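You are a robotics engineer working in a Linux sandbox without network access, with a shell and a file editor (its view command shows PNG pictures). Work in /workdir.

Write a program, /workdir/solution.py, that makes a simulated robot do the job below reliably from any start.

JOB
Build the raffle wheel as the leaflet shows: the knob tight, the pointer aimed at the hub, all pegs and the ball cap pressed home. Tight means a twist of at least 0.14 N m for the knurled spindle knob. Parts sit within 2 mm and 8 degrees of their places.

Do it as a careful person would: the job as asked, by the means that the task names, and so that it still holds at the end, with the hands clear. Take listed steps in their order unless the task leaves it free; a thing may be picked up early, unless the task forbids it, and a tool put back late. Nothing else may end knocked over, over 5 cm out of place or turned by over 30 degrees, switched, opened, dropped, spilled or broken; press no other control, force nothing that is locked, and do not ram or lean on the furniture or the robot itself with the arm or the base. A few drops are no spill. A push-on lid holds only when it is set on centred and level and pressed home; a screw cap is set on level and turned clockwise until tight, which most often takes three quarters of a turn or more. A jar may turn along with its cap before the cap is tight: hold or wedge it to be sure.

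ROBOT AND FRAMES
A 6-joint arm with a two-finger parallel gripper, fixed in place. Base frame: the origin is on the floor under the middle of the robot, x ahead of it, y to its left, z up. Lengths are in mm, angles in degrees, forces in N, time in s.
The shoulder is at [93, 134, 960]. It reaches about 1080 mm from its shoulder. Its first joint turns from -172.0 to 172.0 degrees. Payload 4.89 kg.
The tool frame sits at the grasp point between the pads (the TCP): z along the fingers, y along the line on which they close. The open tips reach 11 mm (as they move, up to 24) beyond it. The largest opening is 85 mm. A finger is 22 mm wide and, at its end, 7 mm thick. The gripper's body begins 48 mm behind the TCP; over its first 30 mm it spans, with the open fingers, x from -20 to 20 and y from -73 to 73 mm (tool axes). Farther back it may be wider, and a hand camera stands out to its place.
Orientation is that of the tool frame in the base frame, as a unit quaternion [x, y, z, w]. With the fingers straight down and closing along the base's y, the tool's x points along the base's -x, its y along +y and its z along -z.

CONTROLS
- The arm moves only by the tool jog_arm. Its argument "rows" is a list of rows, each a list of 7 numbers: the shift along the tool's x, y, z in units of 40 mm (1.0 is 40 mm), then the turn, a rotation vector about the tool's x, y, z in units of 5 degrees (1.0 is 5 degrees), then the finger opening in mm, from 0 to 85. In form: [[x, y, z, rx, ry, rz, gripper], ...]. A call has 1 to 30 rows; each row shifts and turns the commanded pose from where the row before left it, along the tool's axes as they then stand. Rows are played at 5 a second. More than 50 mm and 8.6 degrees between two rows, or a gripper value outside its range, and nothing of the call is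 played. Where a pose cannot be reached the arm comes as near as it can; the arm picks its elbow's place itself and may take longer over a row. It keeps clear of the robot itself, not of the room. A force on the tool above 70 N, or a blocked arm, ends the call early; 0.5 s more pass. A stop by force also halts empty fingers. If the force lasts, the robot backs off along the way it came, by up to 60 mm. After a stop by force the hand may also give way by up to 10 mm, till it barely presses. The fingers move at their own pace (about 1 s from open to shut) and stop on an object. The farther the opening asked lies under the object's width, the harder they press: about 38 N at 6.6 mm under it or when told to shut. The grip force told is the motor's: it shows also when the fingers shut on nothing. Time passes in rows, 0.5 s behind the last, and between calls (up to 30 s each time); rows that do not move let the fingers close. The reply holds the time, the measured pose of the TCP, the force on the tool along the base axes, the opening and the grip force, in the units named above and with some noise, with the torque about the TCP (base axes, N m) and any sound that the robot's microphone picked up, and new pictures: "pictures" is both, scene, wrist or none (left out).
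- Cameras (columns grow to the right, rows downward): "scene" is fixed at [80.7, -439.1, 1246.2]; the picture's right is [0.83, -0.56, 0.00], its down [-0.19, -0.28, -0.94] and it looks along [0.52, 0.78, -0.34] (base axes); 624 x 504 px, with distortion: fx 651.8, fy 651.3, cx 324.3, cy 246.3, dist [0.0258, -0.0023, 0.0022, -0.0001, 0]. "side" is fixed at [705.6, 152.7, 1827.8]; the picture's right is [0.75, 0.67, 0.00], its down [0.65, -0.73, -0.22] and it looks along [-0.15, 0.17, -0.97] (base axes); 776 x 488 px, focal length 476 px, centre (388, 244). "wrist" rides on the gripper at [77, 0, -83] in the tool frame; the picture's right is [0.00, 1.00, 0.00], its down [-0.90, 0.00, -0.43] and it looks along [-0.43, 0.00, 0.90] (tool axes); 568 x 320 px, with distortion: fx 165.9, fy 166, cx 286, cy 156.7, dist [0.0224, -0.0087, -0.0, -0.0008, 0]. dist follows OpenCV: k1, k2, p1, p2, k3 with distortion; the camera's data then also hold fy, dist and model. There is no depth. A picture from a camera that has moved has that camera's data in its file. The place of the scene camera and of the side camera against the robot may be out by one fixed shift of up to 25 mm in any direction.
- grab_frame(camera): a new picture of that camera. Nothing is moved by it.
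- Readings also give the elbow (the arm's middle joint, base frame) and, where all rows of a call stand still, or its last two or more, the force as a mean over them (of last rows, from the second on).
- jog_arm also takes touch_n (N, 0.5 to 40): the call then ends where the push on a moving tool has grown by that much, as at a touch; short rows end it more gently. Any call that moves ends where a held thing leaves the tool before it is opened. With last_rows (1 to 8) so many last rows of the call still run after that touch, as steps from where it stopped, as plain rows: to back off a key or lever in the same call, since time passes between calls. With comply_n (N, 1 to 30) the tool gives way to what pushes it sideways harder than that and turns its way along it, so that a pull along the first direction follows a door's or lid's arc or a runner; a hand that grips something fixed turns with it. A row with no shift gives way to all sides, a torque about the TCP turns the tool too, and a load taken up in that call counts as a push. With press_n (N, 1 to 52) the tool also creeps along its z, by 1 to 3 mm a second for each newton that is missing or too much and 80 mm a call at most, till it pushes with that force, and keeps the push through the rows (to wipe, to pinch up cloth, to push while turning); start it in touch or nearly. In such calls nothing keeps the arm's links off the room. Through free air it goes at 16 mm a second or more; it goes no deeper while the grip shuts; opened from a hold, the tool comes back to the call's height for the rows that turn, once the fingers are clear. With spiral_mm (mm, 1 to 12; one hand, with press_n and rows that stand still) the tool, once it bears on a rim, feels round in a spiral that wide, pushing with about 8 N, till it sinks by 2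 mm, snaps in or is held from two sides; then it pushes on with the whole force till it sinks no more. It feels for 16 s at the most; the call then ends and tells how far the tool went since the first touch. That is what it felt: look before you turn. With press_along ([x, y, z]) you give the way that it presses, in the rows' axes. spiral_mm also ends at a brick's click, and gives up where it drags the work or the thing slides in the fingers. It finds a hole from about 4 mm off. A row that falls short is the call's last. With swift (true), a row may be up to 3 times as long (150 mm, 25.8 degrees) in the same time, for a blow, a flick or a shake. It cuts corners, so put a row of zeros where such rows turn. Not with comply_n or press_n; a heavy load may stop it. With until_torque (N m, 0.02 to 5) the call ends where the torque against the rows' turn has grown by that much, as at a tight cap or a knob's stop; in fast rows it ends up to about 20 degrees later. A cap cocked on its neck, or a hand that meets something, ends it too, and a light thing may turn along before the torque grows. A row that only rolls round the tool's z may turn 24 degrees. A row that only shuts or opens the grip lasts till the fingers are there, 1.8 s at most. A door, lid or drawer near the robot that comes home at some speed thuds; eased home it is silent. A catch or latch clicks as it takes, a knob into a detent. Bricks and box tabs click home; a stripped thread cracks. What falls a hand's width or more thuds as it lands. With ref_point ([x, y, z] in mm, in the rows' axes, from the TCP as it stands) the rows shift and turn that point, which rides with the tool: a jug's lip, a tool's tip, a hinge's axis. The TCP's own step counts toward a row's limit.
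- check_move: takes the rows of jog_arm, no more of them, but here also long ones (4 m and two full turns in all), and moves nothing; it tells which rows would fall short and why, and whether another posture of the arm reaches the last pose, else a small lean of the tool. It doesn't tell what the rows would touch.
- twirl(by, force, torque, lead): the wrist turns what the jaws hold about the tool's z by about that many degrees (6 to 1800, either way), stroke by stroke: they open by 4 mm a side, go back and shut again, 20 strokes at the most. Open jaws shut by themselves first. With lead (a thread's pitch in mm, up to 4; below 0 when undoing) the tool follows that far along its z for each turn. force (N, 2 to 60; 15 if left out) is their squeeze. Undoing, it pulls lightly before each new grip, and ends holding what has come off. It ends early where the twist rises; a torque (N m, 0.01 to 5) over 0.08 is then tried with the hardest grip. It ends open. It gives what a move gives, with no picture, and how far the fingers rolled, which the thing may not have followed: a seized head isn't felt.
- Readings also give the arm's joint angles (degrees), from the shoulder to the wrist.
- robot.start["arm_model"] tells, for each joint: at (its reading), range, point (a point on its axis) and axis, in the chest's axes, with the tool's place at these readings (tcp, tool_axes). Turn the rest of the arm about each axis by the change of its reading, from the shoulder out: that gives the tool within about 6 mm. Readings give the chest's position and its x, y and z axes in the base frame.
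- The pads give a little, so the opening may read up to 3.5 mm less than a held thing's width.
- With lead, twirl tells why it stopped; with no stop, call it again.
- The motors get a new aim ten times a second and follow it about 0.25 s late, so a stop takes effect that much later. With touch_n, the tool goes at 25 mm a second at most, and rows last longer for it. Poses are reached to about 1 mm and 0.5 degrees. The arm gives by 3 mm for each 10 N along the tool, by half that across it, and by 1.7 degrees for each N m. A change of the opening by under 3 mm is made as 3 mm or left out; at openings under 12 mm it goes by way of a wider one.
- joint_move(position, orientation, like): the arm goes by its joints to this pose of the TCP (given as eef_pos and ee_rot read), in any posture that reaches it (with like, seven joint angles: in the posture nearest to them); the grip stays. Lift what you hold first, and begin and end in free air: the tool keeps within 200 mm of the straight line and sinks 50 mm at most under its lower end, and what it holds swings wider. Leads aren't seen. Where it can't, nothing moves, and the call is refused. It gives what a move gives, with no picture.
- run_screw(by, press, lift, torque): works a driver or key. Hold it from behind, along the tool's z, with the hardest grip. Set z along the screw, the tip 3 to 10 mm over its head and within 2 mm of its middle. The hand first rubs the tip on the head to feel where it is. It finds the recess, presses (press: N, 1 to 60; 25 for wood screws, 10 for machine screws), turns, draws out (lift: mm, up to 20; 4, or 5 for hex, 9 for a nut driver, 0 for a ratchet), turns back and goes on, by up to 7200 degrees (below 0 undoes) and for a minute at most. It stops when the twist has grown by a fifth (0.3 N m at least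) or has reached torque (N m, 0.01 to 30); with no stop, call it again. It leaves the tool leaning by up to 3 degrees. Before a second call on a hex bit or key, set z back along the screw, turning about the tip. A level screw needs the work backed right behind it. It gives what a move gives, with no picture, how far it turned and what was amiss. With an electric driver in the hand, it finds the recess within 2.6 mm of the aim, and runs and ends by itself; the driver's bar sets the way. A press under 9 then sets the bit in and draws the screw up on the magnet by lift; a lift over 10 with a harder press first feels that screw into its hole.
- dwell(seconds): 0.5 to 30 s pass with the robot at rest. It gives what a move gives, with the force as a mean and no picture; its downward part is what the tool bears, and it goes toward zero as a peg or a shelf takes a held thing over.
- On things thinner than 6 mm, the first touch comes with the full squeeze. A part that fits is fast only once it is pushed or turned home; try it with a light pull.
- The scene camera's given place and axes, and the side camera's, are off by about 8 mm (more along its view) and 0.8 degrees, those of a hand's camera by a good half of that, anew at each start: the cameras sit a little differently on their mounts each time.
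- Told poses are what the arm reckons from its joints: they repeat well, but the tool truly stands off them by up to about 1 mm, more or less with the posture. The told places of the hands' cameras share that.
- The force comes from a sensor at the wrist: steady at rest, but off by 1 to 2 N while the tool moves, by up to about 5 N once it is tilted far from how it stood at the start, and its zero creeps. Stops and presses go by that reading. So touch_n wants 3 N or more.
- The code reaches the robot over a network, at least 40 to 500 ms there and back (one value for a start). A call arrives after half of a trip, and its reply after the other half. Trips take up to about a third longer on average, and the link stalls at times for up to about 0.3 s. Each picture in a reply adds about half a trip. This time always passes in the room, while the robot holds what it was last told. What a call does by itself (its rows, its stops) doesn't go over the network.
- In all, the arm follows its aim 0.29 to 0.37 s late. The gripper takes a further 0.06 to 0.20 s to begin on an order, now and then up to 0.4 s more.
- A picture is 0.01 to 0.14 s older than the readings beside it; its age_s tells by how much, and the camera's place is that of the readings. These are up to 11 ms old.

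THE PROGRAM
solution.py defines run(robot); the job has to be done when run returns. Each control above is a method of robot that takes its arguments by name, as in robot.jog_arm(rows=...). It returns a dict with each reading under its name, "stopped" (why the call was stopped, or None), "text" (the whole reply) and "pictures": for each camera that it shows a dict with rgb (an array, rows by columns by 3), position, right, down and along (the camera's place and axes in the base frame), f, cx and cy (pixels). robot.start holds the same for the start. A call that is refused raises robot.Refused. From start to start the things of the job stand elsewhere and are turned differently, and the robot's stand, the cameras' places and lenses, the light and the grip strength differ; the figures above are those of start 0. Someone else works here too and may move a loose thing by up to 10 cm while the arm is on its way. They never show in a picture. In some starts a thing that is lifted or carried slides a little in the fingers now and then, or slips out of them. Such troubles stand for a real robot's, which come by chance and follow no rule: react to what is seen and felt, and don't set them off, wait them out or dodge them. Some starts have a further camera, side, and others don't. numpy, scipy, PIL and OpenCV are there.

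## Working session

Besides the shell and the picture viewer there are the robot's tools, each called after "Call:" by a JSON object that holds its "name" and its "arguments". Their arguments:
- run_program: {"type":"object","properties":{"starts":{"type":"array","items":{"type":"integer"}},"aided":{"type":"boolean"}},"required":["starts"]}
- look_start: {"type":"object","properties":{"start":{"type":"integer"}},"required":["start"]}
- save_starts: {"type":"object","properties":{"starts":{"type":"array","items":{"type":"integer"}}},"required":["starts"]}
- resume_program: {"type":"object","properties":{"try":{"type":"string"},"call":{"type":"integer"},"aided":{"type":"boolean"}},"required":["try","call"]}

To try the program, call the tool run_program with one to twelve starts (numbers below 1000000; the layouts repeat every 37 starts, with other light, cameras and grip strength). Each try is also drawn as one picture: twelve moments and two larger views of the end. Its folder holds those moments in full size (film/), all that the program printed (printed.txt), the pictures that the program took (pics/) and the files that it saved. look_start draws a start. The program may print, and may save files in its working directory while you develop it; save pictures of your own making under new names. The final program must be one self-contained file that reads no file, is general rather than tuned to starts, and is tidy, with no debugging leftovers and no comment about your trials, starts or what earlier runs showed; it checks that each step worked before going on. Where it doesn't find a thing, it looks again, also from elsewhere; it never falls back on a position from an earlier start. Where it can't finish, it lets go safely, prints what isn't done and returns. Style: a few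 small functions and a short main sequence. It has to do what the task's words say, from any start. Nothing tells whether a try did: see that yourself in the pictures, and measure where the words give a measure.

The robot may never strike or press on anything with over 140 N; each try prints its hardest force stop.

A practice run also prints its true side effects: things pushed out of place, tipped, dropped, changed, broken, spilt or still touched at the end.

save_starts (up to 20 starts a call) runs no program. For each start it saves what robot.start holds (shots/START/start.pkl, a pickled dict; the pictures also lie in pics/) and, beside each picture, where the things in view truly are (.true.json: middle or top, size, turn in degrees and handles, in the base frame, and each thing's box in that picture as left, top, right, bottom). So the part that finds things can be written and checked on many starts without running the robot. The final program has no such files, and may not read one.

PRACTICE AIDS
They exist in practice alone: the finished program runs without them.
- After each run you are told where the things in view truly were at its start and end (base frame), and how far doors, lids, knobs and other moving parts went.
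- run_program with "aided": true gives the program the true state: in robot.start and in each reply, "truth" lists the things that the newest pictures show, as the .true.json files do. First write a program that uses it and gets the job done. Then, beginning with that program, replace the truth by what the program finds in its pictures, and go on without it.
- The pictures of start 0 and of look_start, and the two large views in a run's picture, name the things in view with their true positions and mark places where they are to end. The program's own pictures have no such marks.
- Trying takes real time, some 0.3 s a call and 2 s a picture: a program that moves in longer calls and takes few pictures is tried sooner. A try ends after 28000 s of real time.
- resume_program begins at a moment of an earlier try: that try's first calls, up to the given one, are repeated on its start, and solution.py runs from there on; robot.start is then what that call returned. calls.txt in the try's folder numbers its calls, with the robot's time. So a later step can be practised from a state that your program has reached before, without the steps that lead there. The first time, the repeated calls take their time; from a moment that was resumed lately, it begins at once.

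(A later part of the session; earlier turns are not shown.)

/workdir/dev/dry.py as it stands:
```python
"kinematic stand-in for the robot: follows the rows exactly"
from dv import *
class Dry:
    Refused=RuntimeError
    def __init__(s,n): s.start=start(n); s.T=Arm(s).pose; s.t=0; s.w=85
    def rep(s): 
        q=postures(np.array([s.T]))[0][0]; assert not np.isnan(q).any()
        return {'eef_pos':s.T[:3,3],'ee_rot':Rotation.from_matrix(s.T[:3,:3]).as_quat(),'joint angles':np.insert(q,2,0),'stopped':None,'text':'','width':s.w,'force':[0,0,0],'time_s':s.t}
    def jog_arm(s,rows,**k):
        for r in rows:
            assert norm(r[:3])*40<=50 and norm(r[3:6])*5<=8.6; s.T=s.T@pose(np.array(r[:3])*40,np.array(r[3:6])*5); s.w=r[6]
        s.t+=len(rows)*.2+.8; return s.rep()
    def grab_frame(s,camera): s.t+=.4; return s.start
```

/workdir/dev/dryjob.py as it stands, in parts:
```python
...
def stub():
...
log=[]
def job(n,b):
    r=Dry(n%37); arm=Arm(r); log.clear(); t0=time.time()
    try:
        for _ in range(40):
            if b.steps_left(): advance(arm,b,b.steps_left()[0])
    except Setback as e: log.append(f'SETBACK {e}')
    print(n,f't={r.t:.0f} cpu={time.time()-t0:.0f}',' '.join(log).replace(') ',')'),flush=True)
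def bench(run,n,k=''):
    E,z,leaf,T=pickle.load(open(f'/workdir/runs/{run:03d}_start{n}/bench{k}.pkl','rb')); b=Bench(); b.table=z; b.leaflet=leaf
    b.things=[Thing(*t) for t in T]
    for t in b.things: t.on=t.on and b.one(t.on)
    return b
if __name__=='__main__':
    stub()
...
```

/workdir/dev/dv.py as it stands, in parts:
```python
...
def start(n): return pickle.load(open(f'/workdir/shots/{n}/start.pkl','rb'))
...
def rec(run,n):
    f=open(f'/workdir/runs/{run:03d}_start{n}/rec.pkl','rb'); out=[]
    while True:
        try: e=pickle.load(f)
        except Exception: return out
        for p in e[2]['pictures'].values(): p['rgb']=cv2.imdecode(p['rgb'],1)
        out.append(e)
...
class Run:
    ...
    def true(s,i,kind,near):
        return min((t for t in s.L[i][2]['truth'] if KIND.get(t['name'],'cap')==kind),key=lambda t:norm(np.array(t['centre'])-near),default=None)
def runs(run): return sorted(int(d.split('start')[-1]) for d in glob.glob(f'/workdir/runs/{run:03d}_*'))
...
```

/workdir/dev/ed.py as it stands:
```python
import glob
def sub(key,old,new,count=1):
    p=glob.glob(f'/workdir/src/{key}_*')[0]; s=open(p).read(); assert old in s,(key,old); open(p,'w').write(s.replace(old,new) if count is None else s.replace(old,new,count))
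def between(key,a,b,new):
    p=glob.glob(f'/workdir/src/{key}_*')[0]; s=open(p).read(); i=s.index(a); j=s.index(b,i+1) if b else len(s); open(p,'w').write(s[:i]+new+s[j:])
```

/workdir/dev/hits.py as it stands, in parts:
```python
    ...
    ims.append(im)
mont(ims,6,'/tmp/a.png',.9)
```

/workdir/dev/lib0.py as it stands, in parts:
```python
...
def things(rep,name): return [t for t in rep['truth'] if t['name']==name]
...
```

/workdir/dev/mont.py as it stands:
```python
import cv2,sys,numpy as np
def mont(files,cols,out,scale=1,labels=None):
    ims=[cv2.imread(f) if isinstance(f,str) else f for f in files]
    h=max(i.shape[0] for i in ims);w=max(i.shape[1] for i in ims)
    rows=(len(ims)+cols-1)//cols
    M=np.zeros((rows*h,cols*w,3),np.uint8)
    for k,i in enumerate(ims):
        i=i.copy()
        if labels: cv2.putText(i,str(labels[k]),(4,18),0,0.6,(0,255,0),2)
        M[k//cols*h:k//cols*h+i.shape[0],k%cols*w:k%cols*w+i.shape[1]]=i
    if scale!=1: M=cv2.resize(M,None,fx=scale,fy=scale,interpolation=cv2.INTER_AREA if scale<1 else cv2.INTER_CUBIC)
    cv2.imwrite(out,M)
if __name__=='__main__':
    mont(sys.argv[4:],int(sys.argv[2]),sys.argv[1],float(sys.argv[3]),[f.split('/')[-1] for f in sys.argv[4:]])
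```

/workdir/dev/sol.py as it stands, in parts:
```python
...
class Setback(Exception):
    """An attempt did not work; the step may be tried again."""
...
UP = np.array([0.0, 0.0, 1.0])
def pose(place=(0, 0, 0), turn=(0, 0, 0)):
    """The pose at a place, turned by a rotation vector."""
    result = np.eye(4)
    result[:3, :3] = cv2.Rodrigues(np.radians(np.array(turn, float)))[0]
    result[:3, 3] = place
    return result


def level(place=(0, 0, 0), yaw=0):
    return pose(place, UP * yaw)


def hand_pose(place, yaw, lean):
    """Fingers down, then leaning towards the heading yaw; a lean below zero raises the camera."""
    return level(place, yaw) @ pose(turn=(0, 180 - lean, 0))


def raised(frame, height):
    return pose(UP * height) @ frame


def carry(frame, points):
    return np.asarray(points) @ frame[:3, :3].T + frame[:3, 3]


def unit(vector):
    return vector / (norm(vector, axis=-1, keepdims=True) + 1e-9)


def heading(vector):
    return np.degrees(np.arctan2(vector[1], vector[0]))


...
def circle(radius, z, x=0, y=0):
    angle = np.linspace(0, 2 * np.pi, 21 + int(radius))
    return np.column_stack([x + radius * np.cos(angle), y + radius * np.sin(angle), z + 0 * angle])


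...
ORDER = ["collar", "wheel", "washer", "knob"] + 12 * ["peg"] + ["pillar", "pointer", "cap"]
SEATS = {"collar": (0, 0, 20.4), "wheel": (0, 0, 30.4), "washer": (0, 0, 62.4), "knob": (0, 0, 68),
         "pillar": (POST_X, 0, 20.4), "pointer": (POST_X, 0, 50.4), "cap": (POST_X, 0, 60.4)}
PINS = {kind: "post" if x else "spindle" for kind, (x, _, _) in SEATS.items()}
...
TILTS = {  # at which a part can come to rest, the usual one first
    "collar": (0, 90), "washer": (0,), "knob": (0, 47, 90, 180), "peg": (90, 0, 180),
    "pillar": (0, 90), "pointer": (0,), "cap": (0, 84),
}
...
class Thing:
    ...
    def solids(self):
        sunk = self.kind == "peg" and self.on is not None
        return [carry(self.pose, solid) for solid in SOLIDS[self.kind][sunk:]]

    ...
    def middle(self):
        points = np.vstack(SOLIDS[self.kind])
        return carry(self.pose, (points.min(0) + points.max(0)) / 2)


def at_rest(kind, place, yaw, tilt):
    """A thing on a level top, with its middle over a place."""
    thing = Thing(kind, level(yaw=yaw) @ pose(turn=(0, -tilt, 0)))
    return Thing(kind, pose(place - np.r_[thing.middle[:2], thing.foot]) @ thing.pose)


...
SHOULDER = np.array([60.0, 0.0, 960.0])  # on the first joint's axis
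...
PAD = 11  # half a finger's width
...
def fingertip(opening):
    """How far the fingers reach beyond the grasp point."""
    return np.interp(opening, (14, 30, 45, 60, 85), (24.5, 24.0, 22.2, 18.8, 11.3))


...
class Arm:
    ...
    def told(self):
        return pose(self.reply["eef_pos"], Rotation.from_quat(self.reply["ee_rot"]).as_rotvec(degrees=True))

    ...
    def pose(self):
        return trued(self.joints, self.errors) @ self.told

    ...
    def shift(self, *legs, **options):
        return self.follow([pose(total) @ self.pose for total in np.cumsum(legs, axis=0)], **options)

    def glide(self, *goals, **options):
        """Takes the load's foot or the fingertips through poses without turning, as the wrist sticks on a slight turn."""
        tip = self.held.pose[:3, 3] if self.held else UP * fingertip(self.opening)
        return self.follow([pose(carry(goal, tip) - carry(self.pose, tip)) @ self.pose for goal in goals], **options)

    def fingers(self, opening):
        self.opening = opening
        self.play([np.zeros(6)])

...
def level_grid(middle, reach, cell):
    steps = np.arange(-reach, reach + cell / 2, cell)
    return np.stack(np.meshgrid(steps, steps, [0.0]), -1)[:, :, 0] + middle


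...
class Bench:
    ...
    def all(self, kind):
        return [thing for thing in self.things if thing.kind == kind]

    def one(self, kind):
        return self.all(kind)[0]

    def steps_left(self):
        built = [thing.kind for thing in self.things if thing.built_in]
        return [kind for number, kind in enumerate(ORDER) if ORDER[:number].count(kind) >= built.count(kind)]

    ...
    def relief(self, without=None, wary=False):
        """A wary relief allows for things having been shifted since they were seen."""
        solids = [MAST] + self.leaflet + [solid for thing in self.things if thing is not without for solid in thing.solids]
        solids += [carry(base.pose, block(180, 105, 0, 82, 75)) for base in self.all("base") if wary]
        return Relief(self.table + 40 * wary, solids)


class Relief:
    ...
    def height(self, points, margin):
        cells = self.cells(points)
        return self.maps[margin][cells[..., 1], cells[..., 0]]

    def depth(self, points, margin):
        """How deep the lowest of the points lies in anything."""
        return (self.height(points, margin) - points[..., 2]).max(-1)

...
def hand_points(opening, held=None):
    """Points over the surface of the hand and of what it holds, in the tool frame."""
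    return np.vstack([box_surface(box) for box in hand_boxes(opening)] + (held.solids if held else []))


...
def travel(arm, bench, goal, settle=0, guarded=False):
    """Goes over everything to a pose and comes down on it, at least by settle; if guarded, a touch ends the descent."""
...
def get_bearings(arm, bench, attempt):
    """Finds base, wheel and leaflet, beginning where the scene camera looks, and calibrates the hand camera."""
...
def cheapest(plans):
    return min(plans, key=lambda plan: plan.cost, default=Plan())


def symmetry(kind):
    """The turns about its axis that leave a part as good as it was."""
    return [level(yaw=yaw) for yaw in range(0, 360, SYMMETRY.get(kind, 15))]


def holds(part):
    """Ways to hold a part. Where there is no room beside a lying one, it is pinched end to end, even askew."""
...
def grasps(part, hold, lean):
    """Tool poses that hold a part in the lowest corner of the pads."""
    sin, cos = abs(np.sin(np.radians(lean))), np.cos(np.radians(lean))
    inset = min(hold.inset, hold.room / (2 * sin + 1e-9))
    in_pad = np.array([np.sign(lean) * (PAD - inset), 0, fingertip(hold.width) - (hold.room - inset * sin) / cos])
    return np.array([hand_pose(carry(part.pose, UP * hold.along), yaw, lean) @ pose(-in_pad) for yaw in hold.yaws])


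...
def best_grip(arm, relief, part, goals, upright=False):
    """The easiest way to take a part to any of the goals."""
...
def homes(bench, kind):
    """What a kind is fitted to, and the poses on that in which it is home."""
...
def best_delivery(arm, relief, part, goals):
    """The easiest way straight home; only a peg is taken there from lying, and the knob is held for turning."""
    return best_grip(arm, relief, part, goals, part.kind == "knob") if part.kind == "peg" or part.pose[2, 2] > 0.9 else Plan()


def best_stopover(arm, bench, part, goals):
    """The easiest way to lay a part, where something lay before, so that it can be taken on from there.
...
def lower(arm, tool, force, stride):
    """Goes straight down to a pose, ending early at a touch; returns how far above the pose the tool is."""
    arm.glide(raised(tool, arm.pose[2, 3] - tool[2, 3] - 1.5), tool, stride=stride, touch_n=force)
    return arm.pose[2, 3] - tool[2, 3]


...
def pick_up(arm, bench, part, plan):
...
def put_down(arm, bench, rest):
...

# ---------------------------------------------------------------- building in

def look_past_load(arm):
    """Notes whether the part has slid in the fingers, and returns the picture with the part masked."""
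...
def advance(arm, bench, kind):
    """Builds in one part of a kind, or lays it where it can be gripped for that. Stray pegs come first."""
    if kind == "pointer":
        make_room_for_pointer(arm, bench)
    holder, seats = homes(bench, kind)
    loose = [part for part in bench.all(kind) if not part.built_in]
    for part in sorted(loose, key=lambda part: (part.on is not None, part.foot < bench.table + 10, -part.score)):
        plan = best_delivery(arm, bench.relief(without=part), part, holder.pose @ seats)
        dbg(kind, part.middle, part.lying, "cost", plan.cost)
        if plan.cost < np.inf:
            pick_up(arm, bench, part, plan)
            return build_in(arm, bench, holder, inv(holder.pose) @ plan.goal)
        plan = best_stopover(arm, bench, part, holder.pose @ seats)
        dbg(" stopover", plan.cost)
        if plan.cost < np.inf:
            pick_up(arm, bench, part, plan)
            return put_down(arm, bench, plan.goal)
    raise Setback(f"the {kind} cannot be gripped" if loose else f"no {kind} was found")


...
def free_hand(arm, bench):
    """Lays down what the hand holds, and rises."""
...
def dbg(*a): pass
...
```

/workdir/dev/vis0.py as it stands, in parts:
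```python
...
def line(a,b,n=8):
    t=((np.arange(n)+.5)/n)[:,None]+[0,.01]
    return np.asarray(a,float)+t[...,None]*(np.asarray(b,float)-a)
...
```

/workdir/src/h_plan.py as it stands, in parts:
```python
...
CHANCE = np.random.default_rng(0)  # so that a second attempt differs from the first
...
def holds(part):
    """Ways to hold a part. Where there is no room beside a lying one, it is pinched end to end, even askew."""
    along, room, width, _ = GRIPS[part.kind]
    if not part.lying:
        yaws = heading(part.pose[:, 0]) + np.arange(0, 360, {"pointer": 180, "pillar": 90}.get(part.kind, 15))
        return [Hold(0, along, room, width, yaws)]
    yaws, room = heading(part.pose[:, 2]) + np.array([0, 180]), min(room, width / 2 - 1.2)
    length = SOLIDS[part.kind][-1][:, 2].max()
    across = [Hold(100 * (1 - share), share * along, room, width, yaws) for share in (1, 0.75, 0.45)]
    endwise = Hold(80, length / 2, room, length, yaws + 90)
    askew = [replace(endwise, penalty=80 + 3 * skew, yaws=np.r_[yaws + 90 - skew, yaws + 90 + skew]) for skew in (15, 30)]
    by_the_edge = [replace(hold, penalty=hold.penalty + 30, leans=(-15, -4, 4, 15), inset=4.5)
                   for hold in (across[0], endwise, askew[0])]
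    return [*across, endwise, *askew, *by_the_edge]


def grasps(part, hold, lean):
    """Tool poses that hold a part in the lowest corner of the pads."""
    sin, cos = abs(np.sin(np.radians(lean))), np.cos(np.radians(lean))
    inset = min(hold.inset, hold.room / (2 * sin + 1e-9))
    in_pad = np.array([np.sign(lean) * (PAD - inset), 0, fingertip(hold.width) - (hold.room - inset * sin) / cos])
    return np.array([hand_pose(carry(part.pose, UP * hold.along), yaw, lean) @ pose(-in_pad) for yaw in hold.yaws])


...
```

```bash
cd /workdir; cat > /tmp/t3.py <<'E'
import sys; sys.path.insert(0,'/workdir/dev')
from dryjob import *
b=bench(18,118); part=b.things[-1]
b.things=[t for t in b.things if t.kind in ('base','rack')]+[part]
rel=b.relief(without=part)
for k in('base','rack'): print(k,b.one(k).solids[0][:4].round())
print(carry(part.pose,[(0,0,0),(0,0,33)]))
for h in holds(part):
    print(h.penalty,round(h.along),h.width,h.inset,[np.min([rel.depth(carry(t,hand_points(h.width+5)),0) for t in grasps(part,h,l)]).round(1) for l in h.leans])
E
python /tmp/t3.py | sed 's/np.float64//g'
```

```text
base [[554. 565. 750.]
 [244. 564. 750.]
 [245. 314. 750.]
 [555. 315. 750.]]
rack [[602. 440. 750.]
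 [778. 441. 750.]
 [778. 571. 750.]
 [602. 570. 750.]]
[[599.36 531.06 756.06]
 [578.2  556.39 756.06]]
0 28 12 11 [(5.3), (4.2), (3.3), (8.0), (8.7), (8.0), (3.3), (7.1), (30.5)]
25.0 21 12 11 [(8.0), (6.0), (7.6), (8.0), (13.7), (8.0), (7.6), (6.0), (30.5)]
55.00000000000001 13 12 11 [(13.7), (13.7), (13.7), (10.9), (13.7), (10.9), (13.7), (13.7), (23.6)]
80 16 33.0 11 [(13.5), (13.4), (13.3), (10.4), (13.2), (10.4), (13.3), (13.4), (15.9)]
125 16 33.0 11 [(8.0), (5.6), (7.8), (10.4), (13.2), (10.4), (7.8), (7.4), (15.9)]
170 16 33.0 11 [(5.0), (-1.6), (2.3), (7.5), (13.2), (7.5), (2.3), (7.7), (15.9)]
30 28 12 4.5 [(3.1), (7.8), (7.8), (3.1)]
110 16 33.0 4.5 [(13.2), (13.2), (13.2), (13.2)]
155 16 33.0 4.5 [(10.4), (12.4), (12.4), (10.4)]
```

```bash
cd /workdir; cp -r src dev/src_018b; python - <<'E'
import sys; sys.path.insert(0,'dev')
from ed import *
between('h','    askew = [','\n\ndef grasps','''    by_the_edge = [replace(hold, penalty=hold.penalty + 30, leans=(-15, -4, 4, 15), inset=4.5) for hold in (across[0], endwise)]
    return [*across, endwise, *by_the_edge]
''')
sub('h','it is pinched end to end, even askew.','it is pinched end to end.')
open('src/h_plan.py','a').write('''def best_nudge(relief, part):
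    """The stroke of the shut fingertips that pushes a part to where it has most room."""
    points, best, least = np.vstack(part.solids), None, np.inf
    for course, turn, lean in product(range(0, 360, 15), range(0, 360, 90), (0, -30, 30)):
        way = level(yaw=course)[:3, 0]
        behind = part.middle - way * (((part.middle - points) @ way).max() + PAD + 5)
        tool = hand_pose(behind, course + turn, lean) @ pose(-UP * fingertip(0))
        tool = raised(tool, part.foot + 2.5 - carry(tool, hand_points(0))[:, 2].min())
        stroke = [pose(way * run) @ tool for run in (0, 12, 24, 36)]
        crowding = (relief.height(part.middle + 30 * way + circle(30, 0), 6) > part.foot + 3).mean()
        cost = relief.cost(stroke, 0, 50)[0].max() + 500 * crowding + abs(lean) - 50 * abs(way @ part.pose[:3, 2])
        if cost < least and relief.depth(points + 30 * way, 2) < 1:
            best, least = stroke, cost
    return best


''')
sub('i','''# ---------------------------------------------------------------- building in
''','''def nudge(arm, bench, part):
    stroke = best_nudge(bench.relief(without=part), part)
    dbg(" nudge", stroke and (stroke[0][:3, 3], stroke[-1][:3, 3], stroke[0][:3, 0]))
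    if stroke:
        arm.opening = 0
        travel(arm, bench, raised(stroke[0], 25), settle=6)
        if lower(arm, stroke[0], 5, 3) < 2:
            arm.glide(stroke[-1], stride=2, touch_n=6)
        arm.shift(UP * 40, stride=10)


# ---------------------------------------------------------------- building in
''')
sub('i','''    raise Setback(f"the {kind} cannot be gripped" if loose else f"no {kind} was found")''','''    if not loose:
        raise Setback(f"no {kind} was found")
    nudge(arm, bench, CHANCE.choice(loose))
    raise Setback(f"there was no room to grip the {kind}")''')
E
dev/build.sh; cat dev/build.sh; cat > /tmp/t4.py <<'E'
import sys; sys.path.insert(0,'/workdir/dev')
from dryjob import *
stub()
def nd(arm,bench,part):
    s=best_nudge(bench.relief(without=part),part); log.append(f'NUDGE{s and (s[-1]-s[0])[:2,3].round()}')
    if s: part.pose=pose((s[-1]-s[0])[:3,3]*.8)@part.pose
sol.nudge=nd
for a in sys.argv[1:]:
    run,n=map(int,a.split(':')); b=bench(run,n)
    for k in range(4):
        job(n,b)
        if not b.steps_left(): break
E
(timeout 560 python /tmp/t4.py 18:141 18:146 18:140 > /tmp/d1.txt 2>&1 &); timeout 560 python /tmp/t4.py 18:143 18:118; sleep 20; cat /tmp/d1.txt
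```

```text
#!/bin/bash
# build.sh [final|extra files...]; lines with dbg are dropped from the final build
cd /workdir; cat src/*.py > dev/sol.py
if [ "$1" = final ]; then grep -v dbg dev/sol.py > solution.py; else cat dev/sol.py "$@" dev/rec.py > solution.py; fi
printf '\n\ndef dbg(*a): pass\ndbg_bench = dbg\n' >> dev/sol.py
143 t=627 cpu=35 (10)col0 (14)whe0 (10)was0 (10)kno0 (inf)S(inf)(inf)S(299)pegL-15 (inf)S(353)pegL-15 (131)pegL30 (137)pegL30 (139)pegL45 (122)pegL45 (22)peg-30 (18)peg-30 (23)peg-30 (21)peg-30 (23)peg-30 (22)peg-30 (22)peg-30 (23)peg-30 (54)pil0 (53)poi0 (47)cap-15
118 t=490 cpu=95 (10)col0 (8)whe0 (6)was0 (7)kno0 (119)pegL30 (inf)S(155)pegL-30 (216)pegL30 (inf)S(294)pegL-15 (inf)S(inf)(127)pegL30 (inf)S(inf)(127)pegL45 (inf)S(inf)(21)peg-30 (inf)S(inf)(25)peg-30 (inf)S(inf)(22)peg-30 (inf)S(inf)(23)peg-30 (inf)S(inf)(23)peg-30 (inf)S(inf)(23)peg-30 (inf)S(inf)(23)peg-30 (inf)S(inf)NUDGENone SETBACK there was no room to grip the peg
118 t=0 cpu=4 (inf)S(inf)NUDGENone SETBACK there was no room to grip the peg
118 t=0 cpu=4 (inf)S(inf)NUDGENone SETBACK there was no room to grip the peg
118 t=0 cpu=4 (inf)S(inf)NUDGENone SETBACK there was no room to grip the peg
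141 t=487 cpu=86 (14)col0 (9)whe0 (7)was0 (10)kno0 (inf)S(169)pegL-30 (inf)S(253)pegL-30 (129)pegL30 (inf)S(inf)(123)pegL30 (inf)S(inf)(126)pegL30 (inf)S(inf)(23)peg-30 (inf)S(inf)(21)peg-30 (inf)S(inf)(19)peg-30 (inf)S(inf)(21)peg-30 (inf)S(inf)(24)peg-30 (inf)S(inf)(25)peg-30 (inf)S(inf)(22)peg-30 (inf)S(inf)(26)peg-30 (inf)S(inf)NUDGE[ 0. 36.] SETBACK there was no room to grip the peg
141 t=0 cpu=4 (inf)S(inf)NUDGE[ 0. 36.] SETBACK there was no room to grip the peg
141 t=145 cpu=6 (inf)S(192)pegL-30 (134)pegL45 (50)pil0 (53)poi0 (44)cap-15
146 t=615 cpu=26 (69)col-15 (12)whe0 (6)was0 (11)kno0 (135)pegL30 (125)pegL30 (119)pegL30 (inf)S(302)pegL-4 (inf)S(186)pegL-45 (123)pegL30 (130)pegL45 (20)peg-30 (27)peg-30 (25)peg-30 (25)peg-30 (24)peg-30 (30)peg-30 (33)peg-30 (52)pil0 (41)poi0 (48)cap-15
```

```bash
cd /workdir; python - <<'E'
import sys; sys.path.insert(0,'dev')
from ed import *
between('h','def best_nudge',None,'''def best_nudge(relief, part):
    """The stroke of the shut fingertips that pushes a part to where it has most room."""
    points, best, least = np.vstack(part.solids), None, np.inf
    for course, aside, turn, lean in product(range(0, 360, 15), (0, -6, 6), range(0, 360, 90), (0, -30)):
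        way, across = level(yaw=course)[:3, :2].T
        behind = part.middle + aside * across - way * (((part.middle - points) @ way).max() + PAD + 5)
        tool = hand_pose(behind, course + turn, lean) @ pose(-UP * fingertip(0))
        tool = raised(tool, part.foot + 2.5 - carry(tool, hand_points(0))[:, 2].min())
        stroke = [pose(way * run) @ tool for run in (0, 15, 30, 45)]
        crowding = np.mean([relief.height(part.middle + 38 * way + circle(30, 0) * share, 6) > part.foot + 3 for share in (0, 0.5, 1)])
        cost = relief.cost(stroke, 0, 50)[0].max() + 800 * crowding + 3 * abs(aside) - lean - 50 * abs(way @ part.pose[:3, 2])
        if cost < least:
            best, least = stroke, cost
    return best


''')
E
dev/build.sh; cat > /tmp/t4.py <<'E'
import sys; sys.path.insert(0,'/workdir/dev')
from dryjob import *
stub()
for a in sys.argv[1:]:
    run,n=map(int,a.split(':')); b=bench(run,n); arm=Arm(Dry(n%37))
    base=b.one('base')
    for k in ORDER[:4]: t=b.one(k); b.vacated.append(t.middle); t.pose=base.pose@pose(SEATS[k]); t.on=base
    for p in [p for p in b.all('peg') if p.lying]:
        h,s=homes(b,'peg')
        for k in range(3):
            c=best_delivery(arm,b.relief(without=p),p,h.pose@s).cost; d=best_stopover(arm,b,p,h.pose@s).cost if c==np.inf else 0
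            if d<np.inf:
                if k: print('  then',c,d)
                break
            t0=time.time(); st=best_nudge(b.relief(without=p),p); print(n,p.middle.round(),round(heading(p.pose[:,2])),st and ((st[-1]-st[0])[:2,3].round(),st[0][:3,0]),time.time()-t0)
            if st: p.pose=pose((st[-1]-st[0])[:3,3]*.8)@p.pose
E
timeout 560 python /tmp/t4.py 18:141 18:143 18:118 18:146
```

```text
141 [533. 623. 756.] -56 (array([  0., -45.]), array([ 0.87, -0.  ,  0.5 ])) 0.6448471546173096
141 [533. 587. 756.] -56 None 0.6363277435302734
141 [533. 587. 756.] -56 None 0.6387684345245361
143 [ 565. -274.  757.] -41 (array([ 43., -12.]), array([-0.26, -0.97, -0.  ])) 0.6135022640228271
  then inf 316.3629583928905
143 [ 593. -292.  757.] 10 None 0.5993435382843018
143 [ 593. -292.  757.] 10 None 0.5919969081878662
143 [ 593. -292.  757.] 10 None 0.6522819995880127
118 [589. 544. 756.] 130 (array([ 0., 45.]), array([ 1., -0., -0.])) 0.5623583793640137
  then 200.50780575556985 0
```

```bash
cd /workdir; cat > dev/map.py <<'E'
"map.py run:start[:k] ... : plan view of recorded benches round the lying pegs"
import sys; sys.path.insert(0,'/workdir/dev')
from dryjob import *
def draw(b,k=1.6,size=560):
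    P=[p for p in b.all('peg') if p.lying] or b.all('rack'); c=np.mean([p.middle for p in P]+[b.one('rack').middle],0); im=np.full((size,size,3),255,np.uint8)
    px=lambda p:np.round(((p-c)[...,:2]*(1,-1))*k+size/2).astype(np.int32)
    for s in b.leaflet[:1]: cv2.polylines(im,[cv2.convexHull(px(s))],True,(0,160,0))
    for t in b.things:
        for s in t.solids: cv2.polylines(im,[cv2.convexHull(px(s))],True,(0,0,200) if t.lying else (0,0,0))
        if t.kind!='peg': cv2.putText(im,t.kind,tuple(px(t.middle).tolist()),0,.4,(200,0,0))
    cv2.line(im,(size//2,size//2),tuple(px(c+40*unit(SHOULDER-c)).tolist()),(0,200,200),2)
    return im
if __name__=='__main__':
    mont([draw(bench(*[int(x) for x in a.split(':')])) for a in sys.argv[1:]],3,'/tmp/a.png',1)
E
python dev/map.py 18:141 18:143 18:146 && echo ok
```

```text
ok
```

View /tmp/a.png

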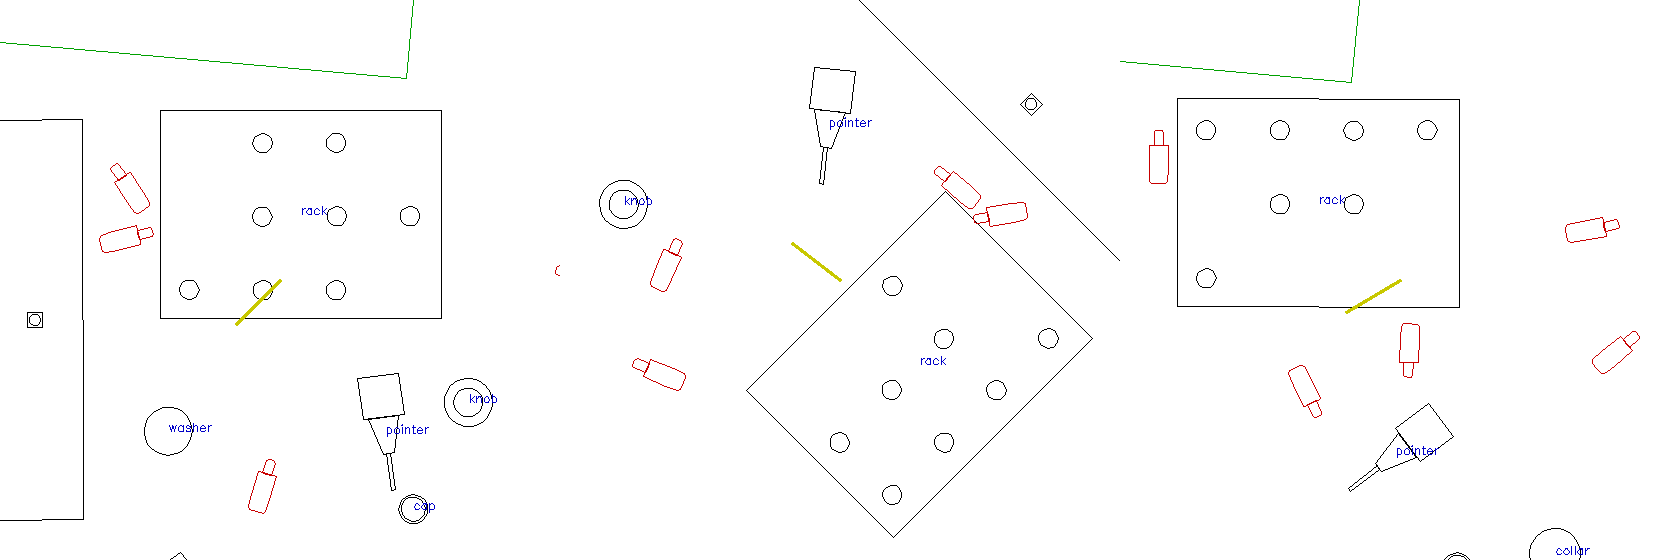

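```bash
cd /workdir; python - <<'E'
import sys; sys.path.insert(0,'dev')
from ed import *
between('h','        crowding =','        if cost < least','''        crowding = (relief.height(part.middle + 38 * way + surroundings, 6) > part.foot + 3).mean()
        cost = relief.cost(stroke, 0, 50)[0].max() + 800 * crowding + 3 * abs(aside) - lean + CHANCE.uniform(0, 20)
''')
sub('h','''    for course, aside, turn, lean in''','''    surroundings = np.vstack([circle(1, 0) * radius for radius in (0, 15, 30, 60)])
    for course, aside, turn, lean in''')
from dv import *
sig={n:tuple(rec(18,n)[0][2]['eef_pos']) for n in runs(18)}
open('dev/x19.py','w').write('''

SIG = %r
_main = run


def stage(arm, bench, kind, tilt):
    part = bench.one(kind); relief = bench.relief(without=part); plans = []
    for place in free_places(bench, part)[:3]:
        for yaw in range(0, 360, 45):
            plans.append(best_grip(arm, relief, part, at_rest(kind, np.r_[place[:2], bench.table], yaw, tilt).pose @ symmetry(kind)))
    plan = cheapest(plans); dbg('STAGE', kind, tilt, plan.cost)
    pick_up(arm, bench, part, plan); put_down(arm, bench, plan.goal)


def drop(arm, bench, kind, over, lean):
    part = bench.one(kind); relief = bench.relief(without=part)
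    plan = best_grip(arm, relief, part, part.pose[None]); pick_up(arm, bench, part, plan)
    goal = arm.pose.copy(); goal[:3, 3] = over
    travel(arm, bench, goal @ pose(turn=(0, lean, 0))); arm.fingers(60); arm.held = None; arm.shift(UP * 30)


def free_places(bench, part=None):
    relief = bench.relief(without=part); mid = np.mean([t.middle for t in bench.things if t.kind in PINS and t.kind != 'wheel'], 0)
    grid = level_grid(np.r_[mid[:2], bench.table], 160, 40).reshape(-1, 3)
    return sorted(grid[relief.height(grid, 50) < bench.table + 1], key=lambda p: norm(p - mid) + abs(norm(p - SHOULDER) - 650))


def run(robot):
    global Arm, Bench, build_in, survey, make_room_for_pointer
    n = min(SIG, key=lambda n: norm(np.subtract(SIG[n], robot.start['eef_pos'])))
    arm, bench = Arm(robot), Bench()
    get_bearings(arm, bench, 0); survey(arm, bench, 0)
    if n in (118, 141, 143):
        bench.vacated = free_places(bench)[:9:2]
        for attempt in range(1, 5):
            holder, seats = homes(bench, 'peg'); goals = holder.pose @ seats; stuck = []
            for part in [p for p in bench.all('peg') if p.lying]:
                if best_delivery(arm, bench.relief(without=part), part, goals).cost == np.inf:
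                    plan = best_stopover(arm, bench, part, goals); dbg('peg', part.middle, plan.cost)
                    try:
                        if plan.cost < np.inf: pick_up(arm, bench, part, plan); put_down(arm, bench, plan.goal)
                        else: stuck.append(part)
                    except Setback as e: print('setback', e); free_hand(arm, bench); stuck.append(None)
            if not stuck: return print('ALL FREE')
            if stuck[0]: nudge(arm, bench, stuck[0]); print('nudged')
            survey(arm, bench, attempt)
        return
    if n == 124:
        for kind in ORDER[:5]: advance(arm, bench, kind)
        base = bench.one('base'); true = base.pose
        for yaw in (12, 0):
            base.pose = true @ level(yaw=yaw + (heading(bench.one('wheel').pose[:, 0]) - heading(true[:, 0]) if yaw else 0))
            try: make_room_for_pointer(arm, bench)
            except Setback as e: print(e)
        knob = bench.one('knob'); plan = best_grip(arm, bench.relief(without=knob), knob, knob.pose[None], True)
        arm.opening = 40; travel(arm, bench, raised(knob.pose @ plan.grip, 1), settle=30)
        r = robot.twirl(by=-1800, force=30, lead=-1.25); print(r['stopped'], r['width'], r['eef_pos'][2] - arm.told[2, 3])
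        return
    kind = {119: 'knob', 120: 'knob', 121: 'cap', 122: 'pillar', 123: 'collar', 125: 'pointer', 140: 'knob', 146: 'cap'}[n]
    if n in (125, 140, 146): drop(arm, bench, kind, carry(bench.one('base').pose, (70, -60, 110)), 10)
    else: stage(arm, bench, kind, TILTS[kind][1] if kind == 'cap' else 90)
    if n == 120: stage(arm, bench, kind, 180)
    left = [kind]; bench.steps_left = lambda: list(left); _survey = survey
    Arm, Bench, survey, make_room_for_pointer = lambda r: arm, lambda: bench, lambda a, b, k: _survey(a, b, k + 1), lambda *a: None

    def build_in(arm, bench, holder, seat):
        look_past_load(arm); print('DELIVERED', arm.reply['time_s']); left.clear(); free_hand(arm, bench)
    _main(robot)
'''%sig)
E
dev/build.sh dev/x19.py; python -c "import solution; print(solution.SIG)"
```

```text
{118: (222.8, 481.2, 996.5), 119: (393.7, 235.3, 999.7), 120: (48.4, 433.7, 1075.4), 121: (545.0, 131.5, 1063.8), 122: (242.3, 485.2, 1035.4), 123: (174.5, 444.8, 1093.5), 124: (327.8, 545.9, 1045.4), 125: (286.5, 510.0, 1011.9), 140: (430.1, 263.8, 1060.3), 141: (170.0, 578.0, 1077.1), 143: (225.2, -387.3, 1015.8), 146: (537.1, 202.5, 1007.4)}
```

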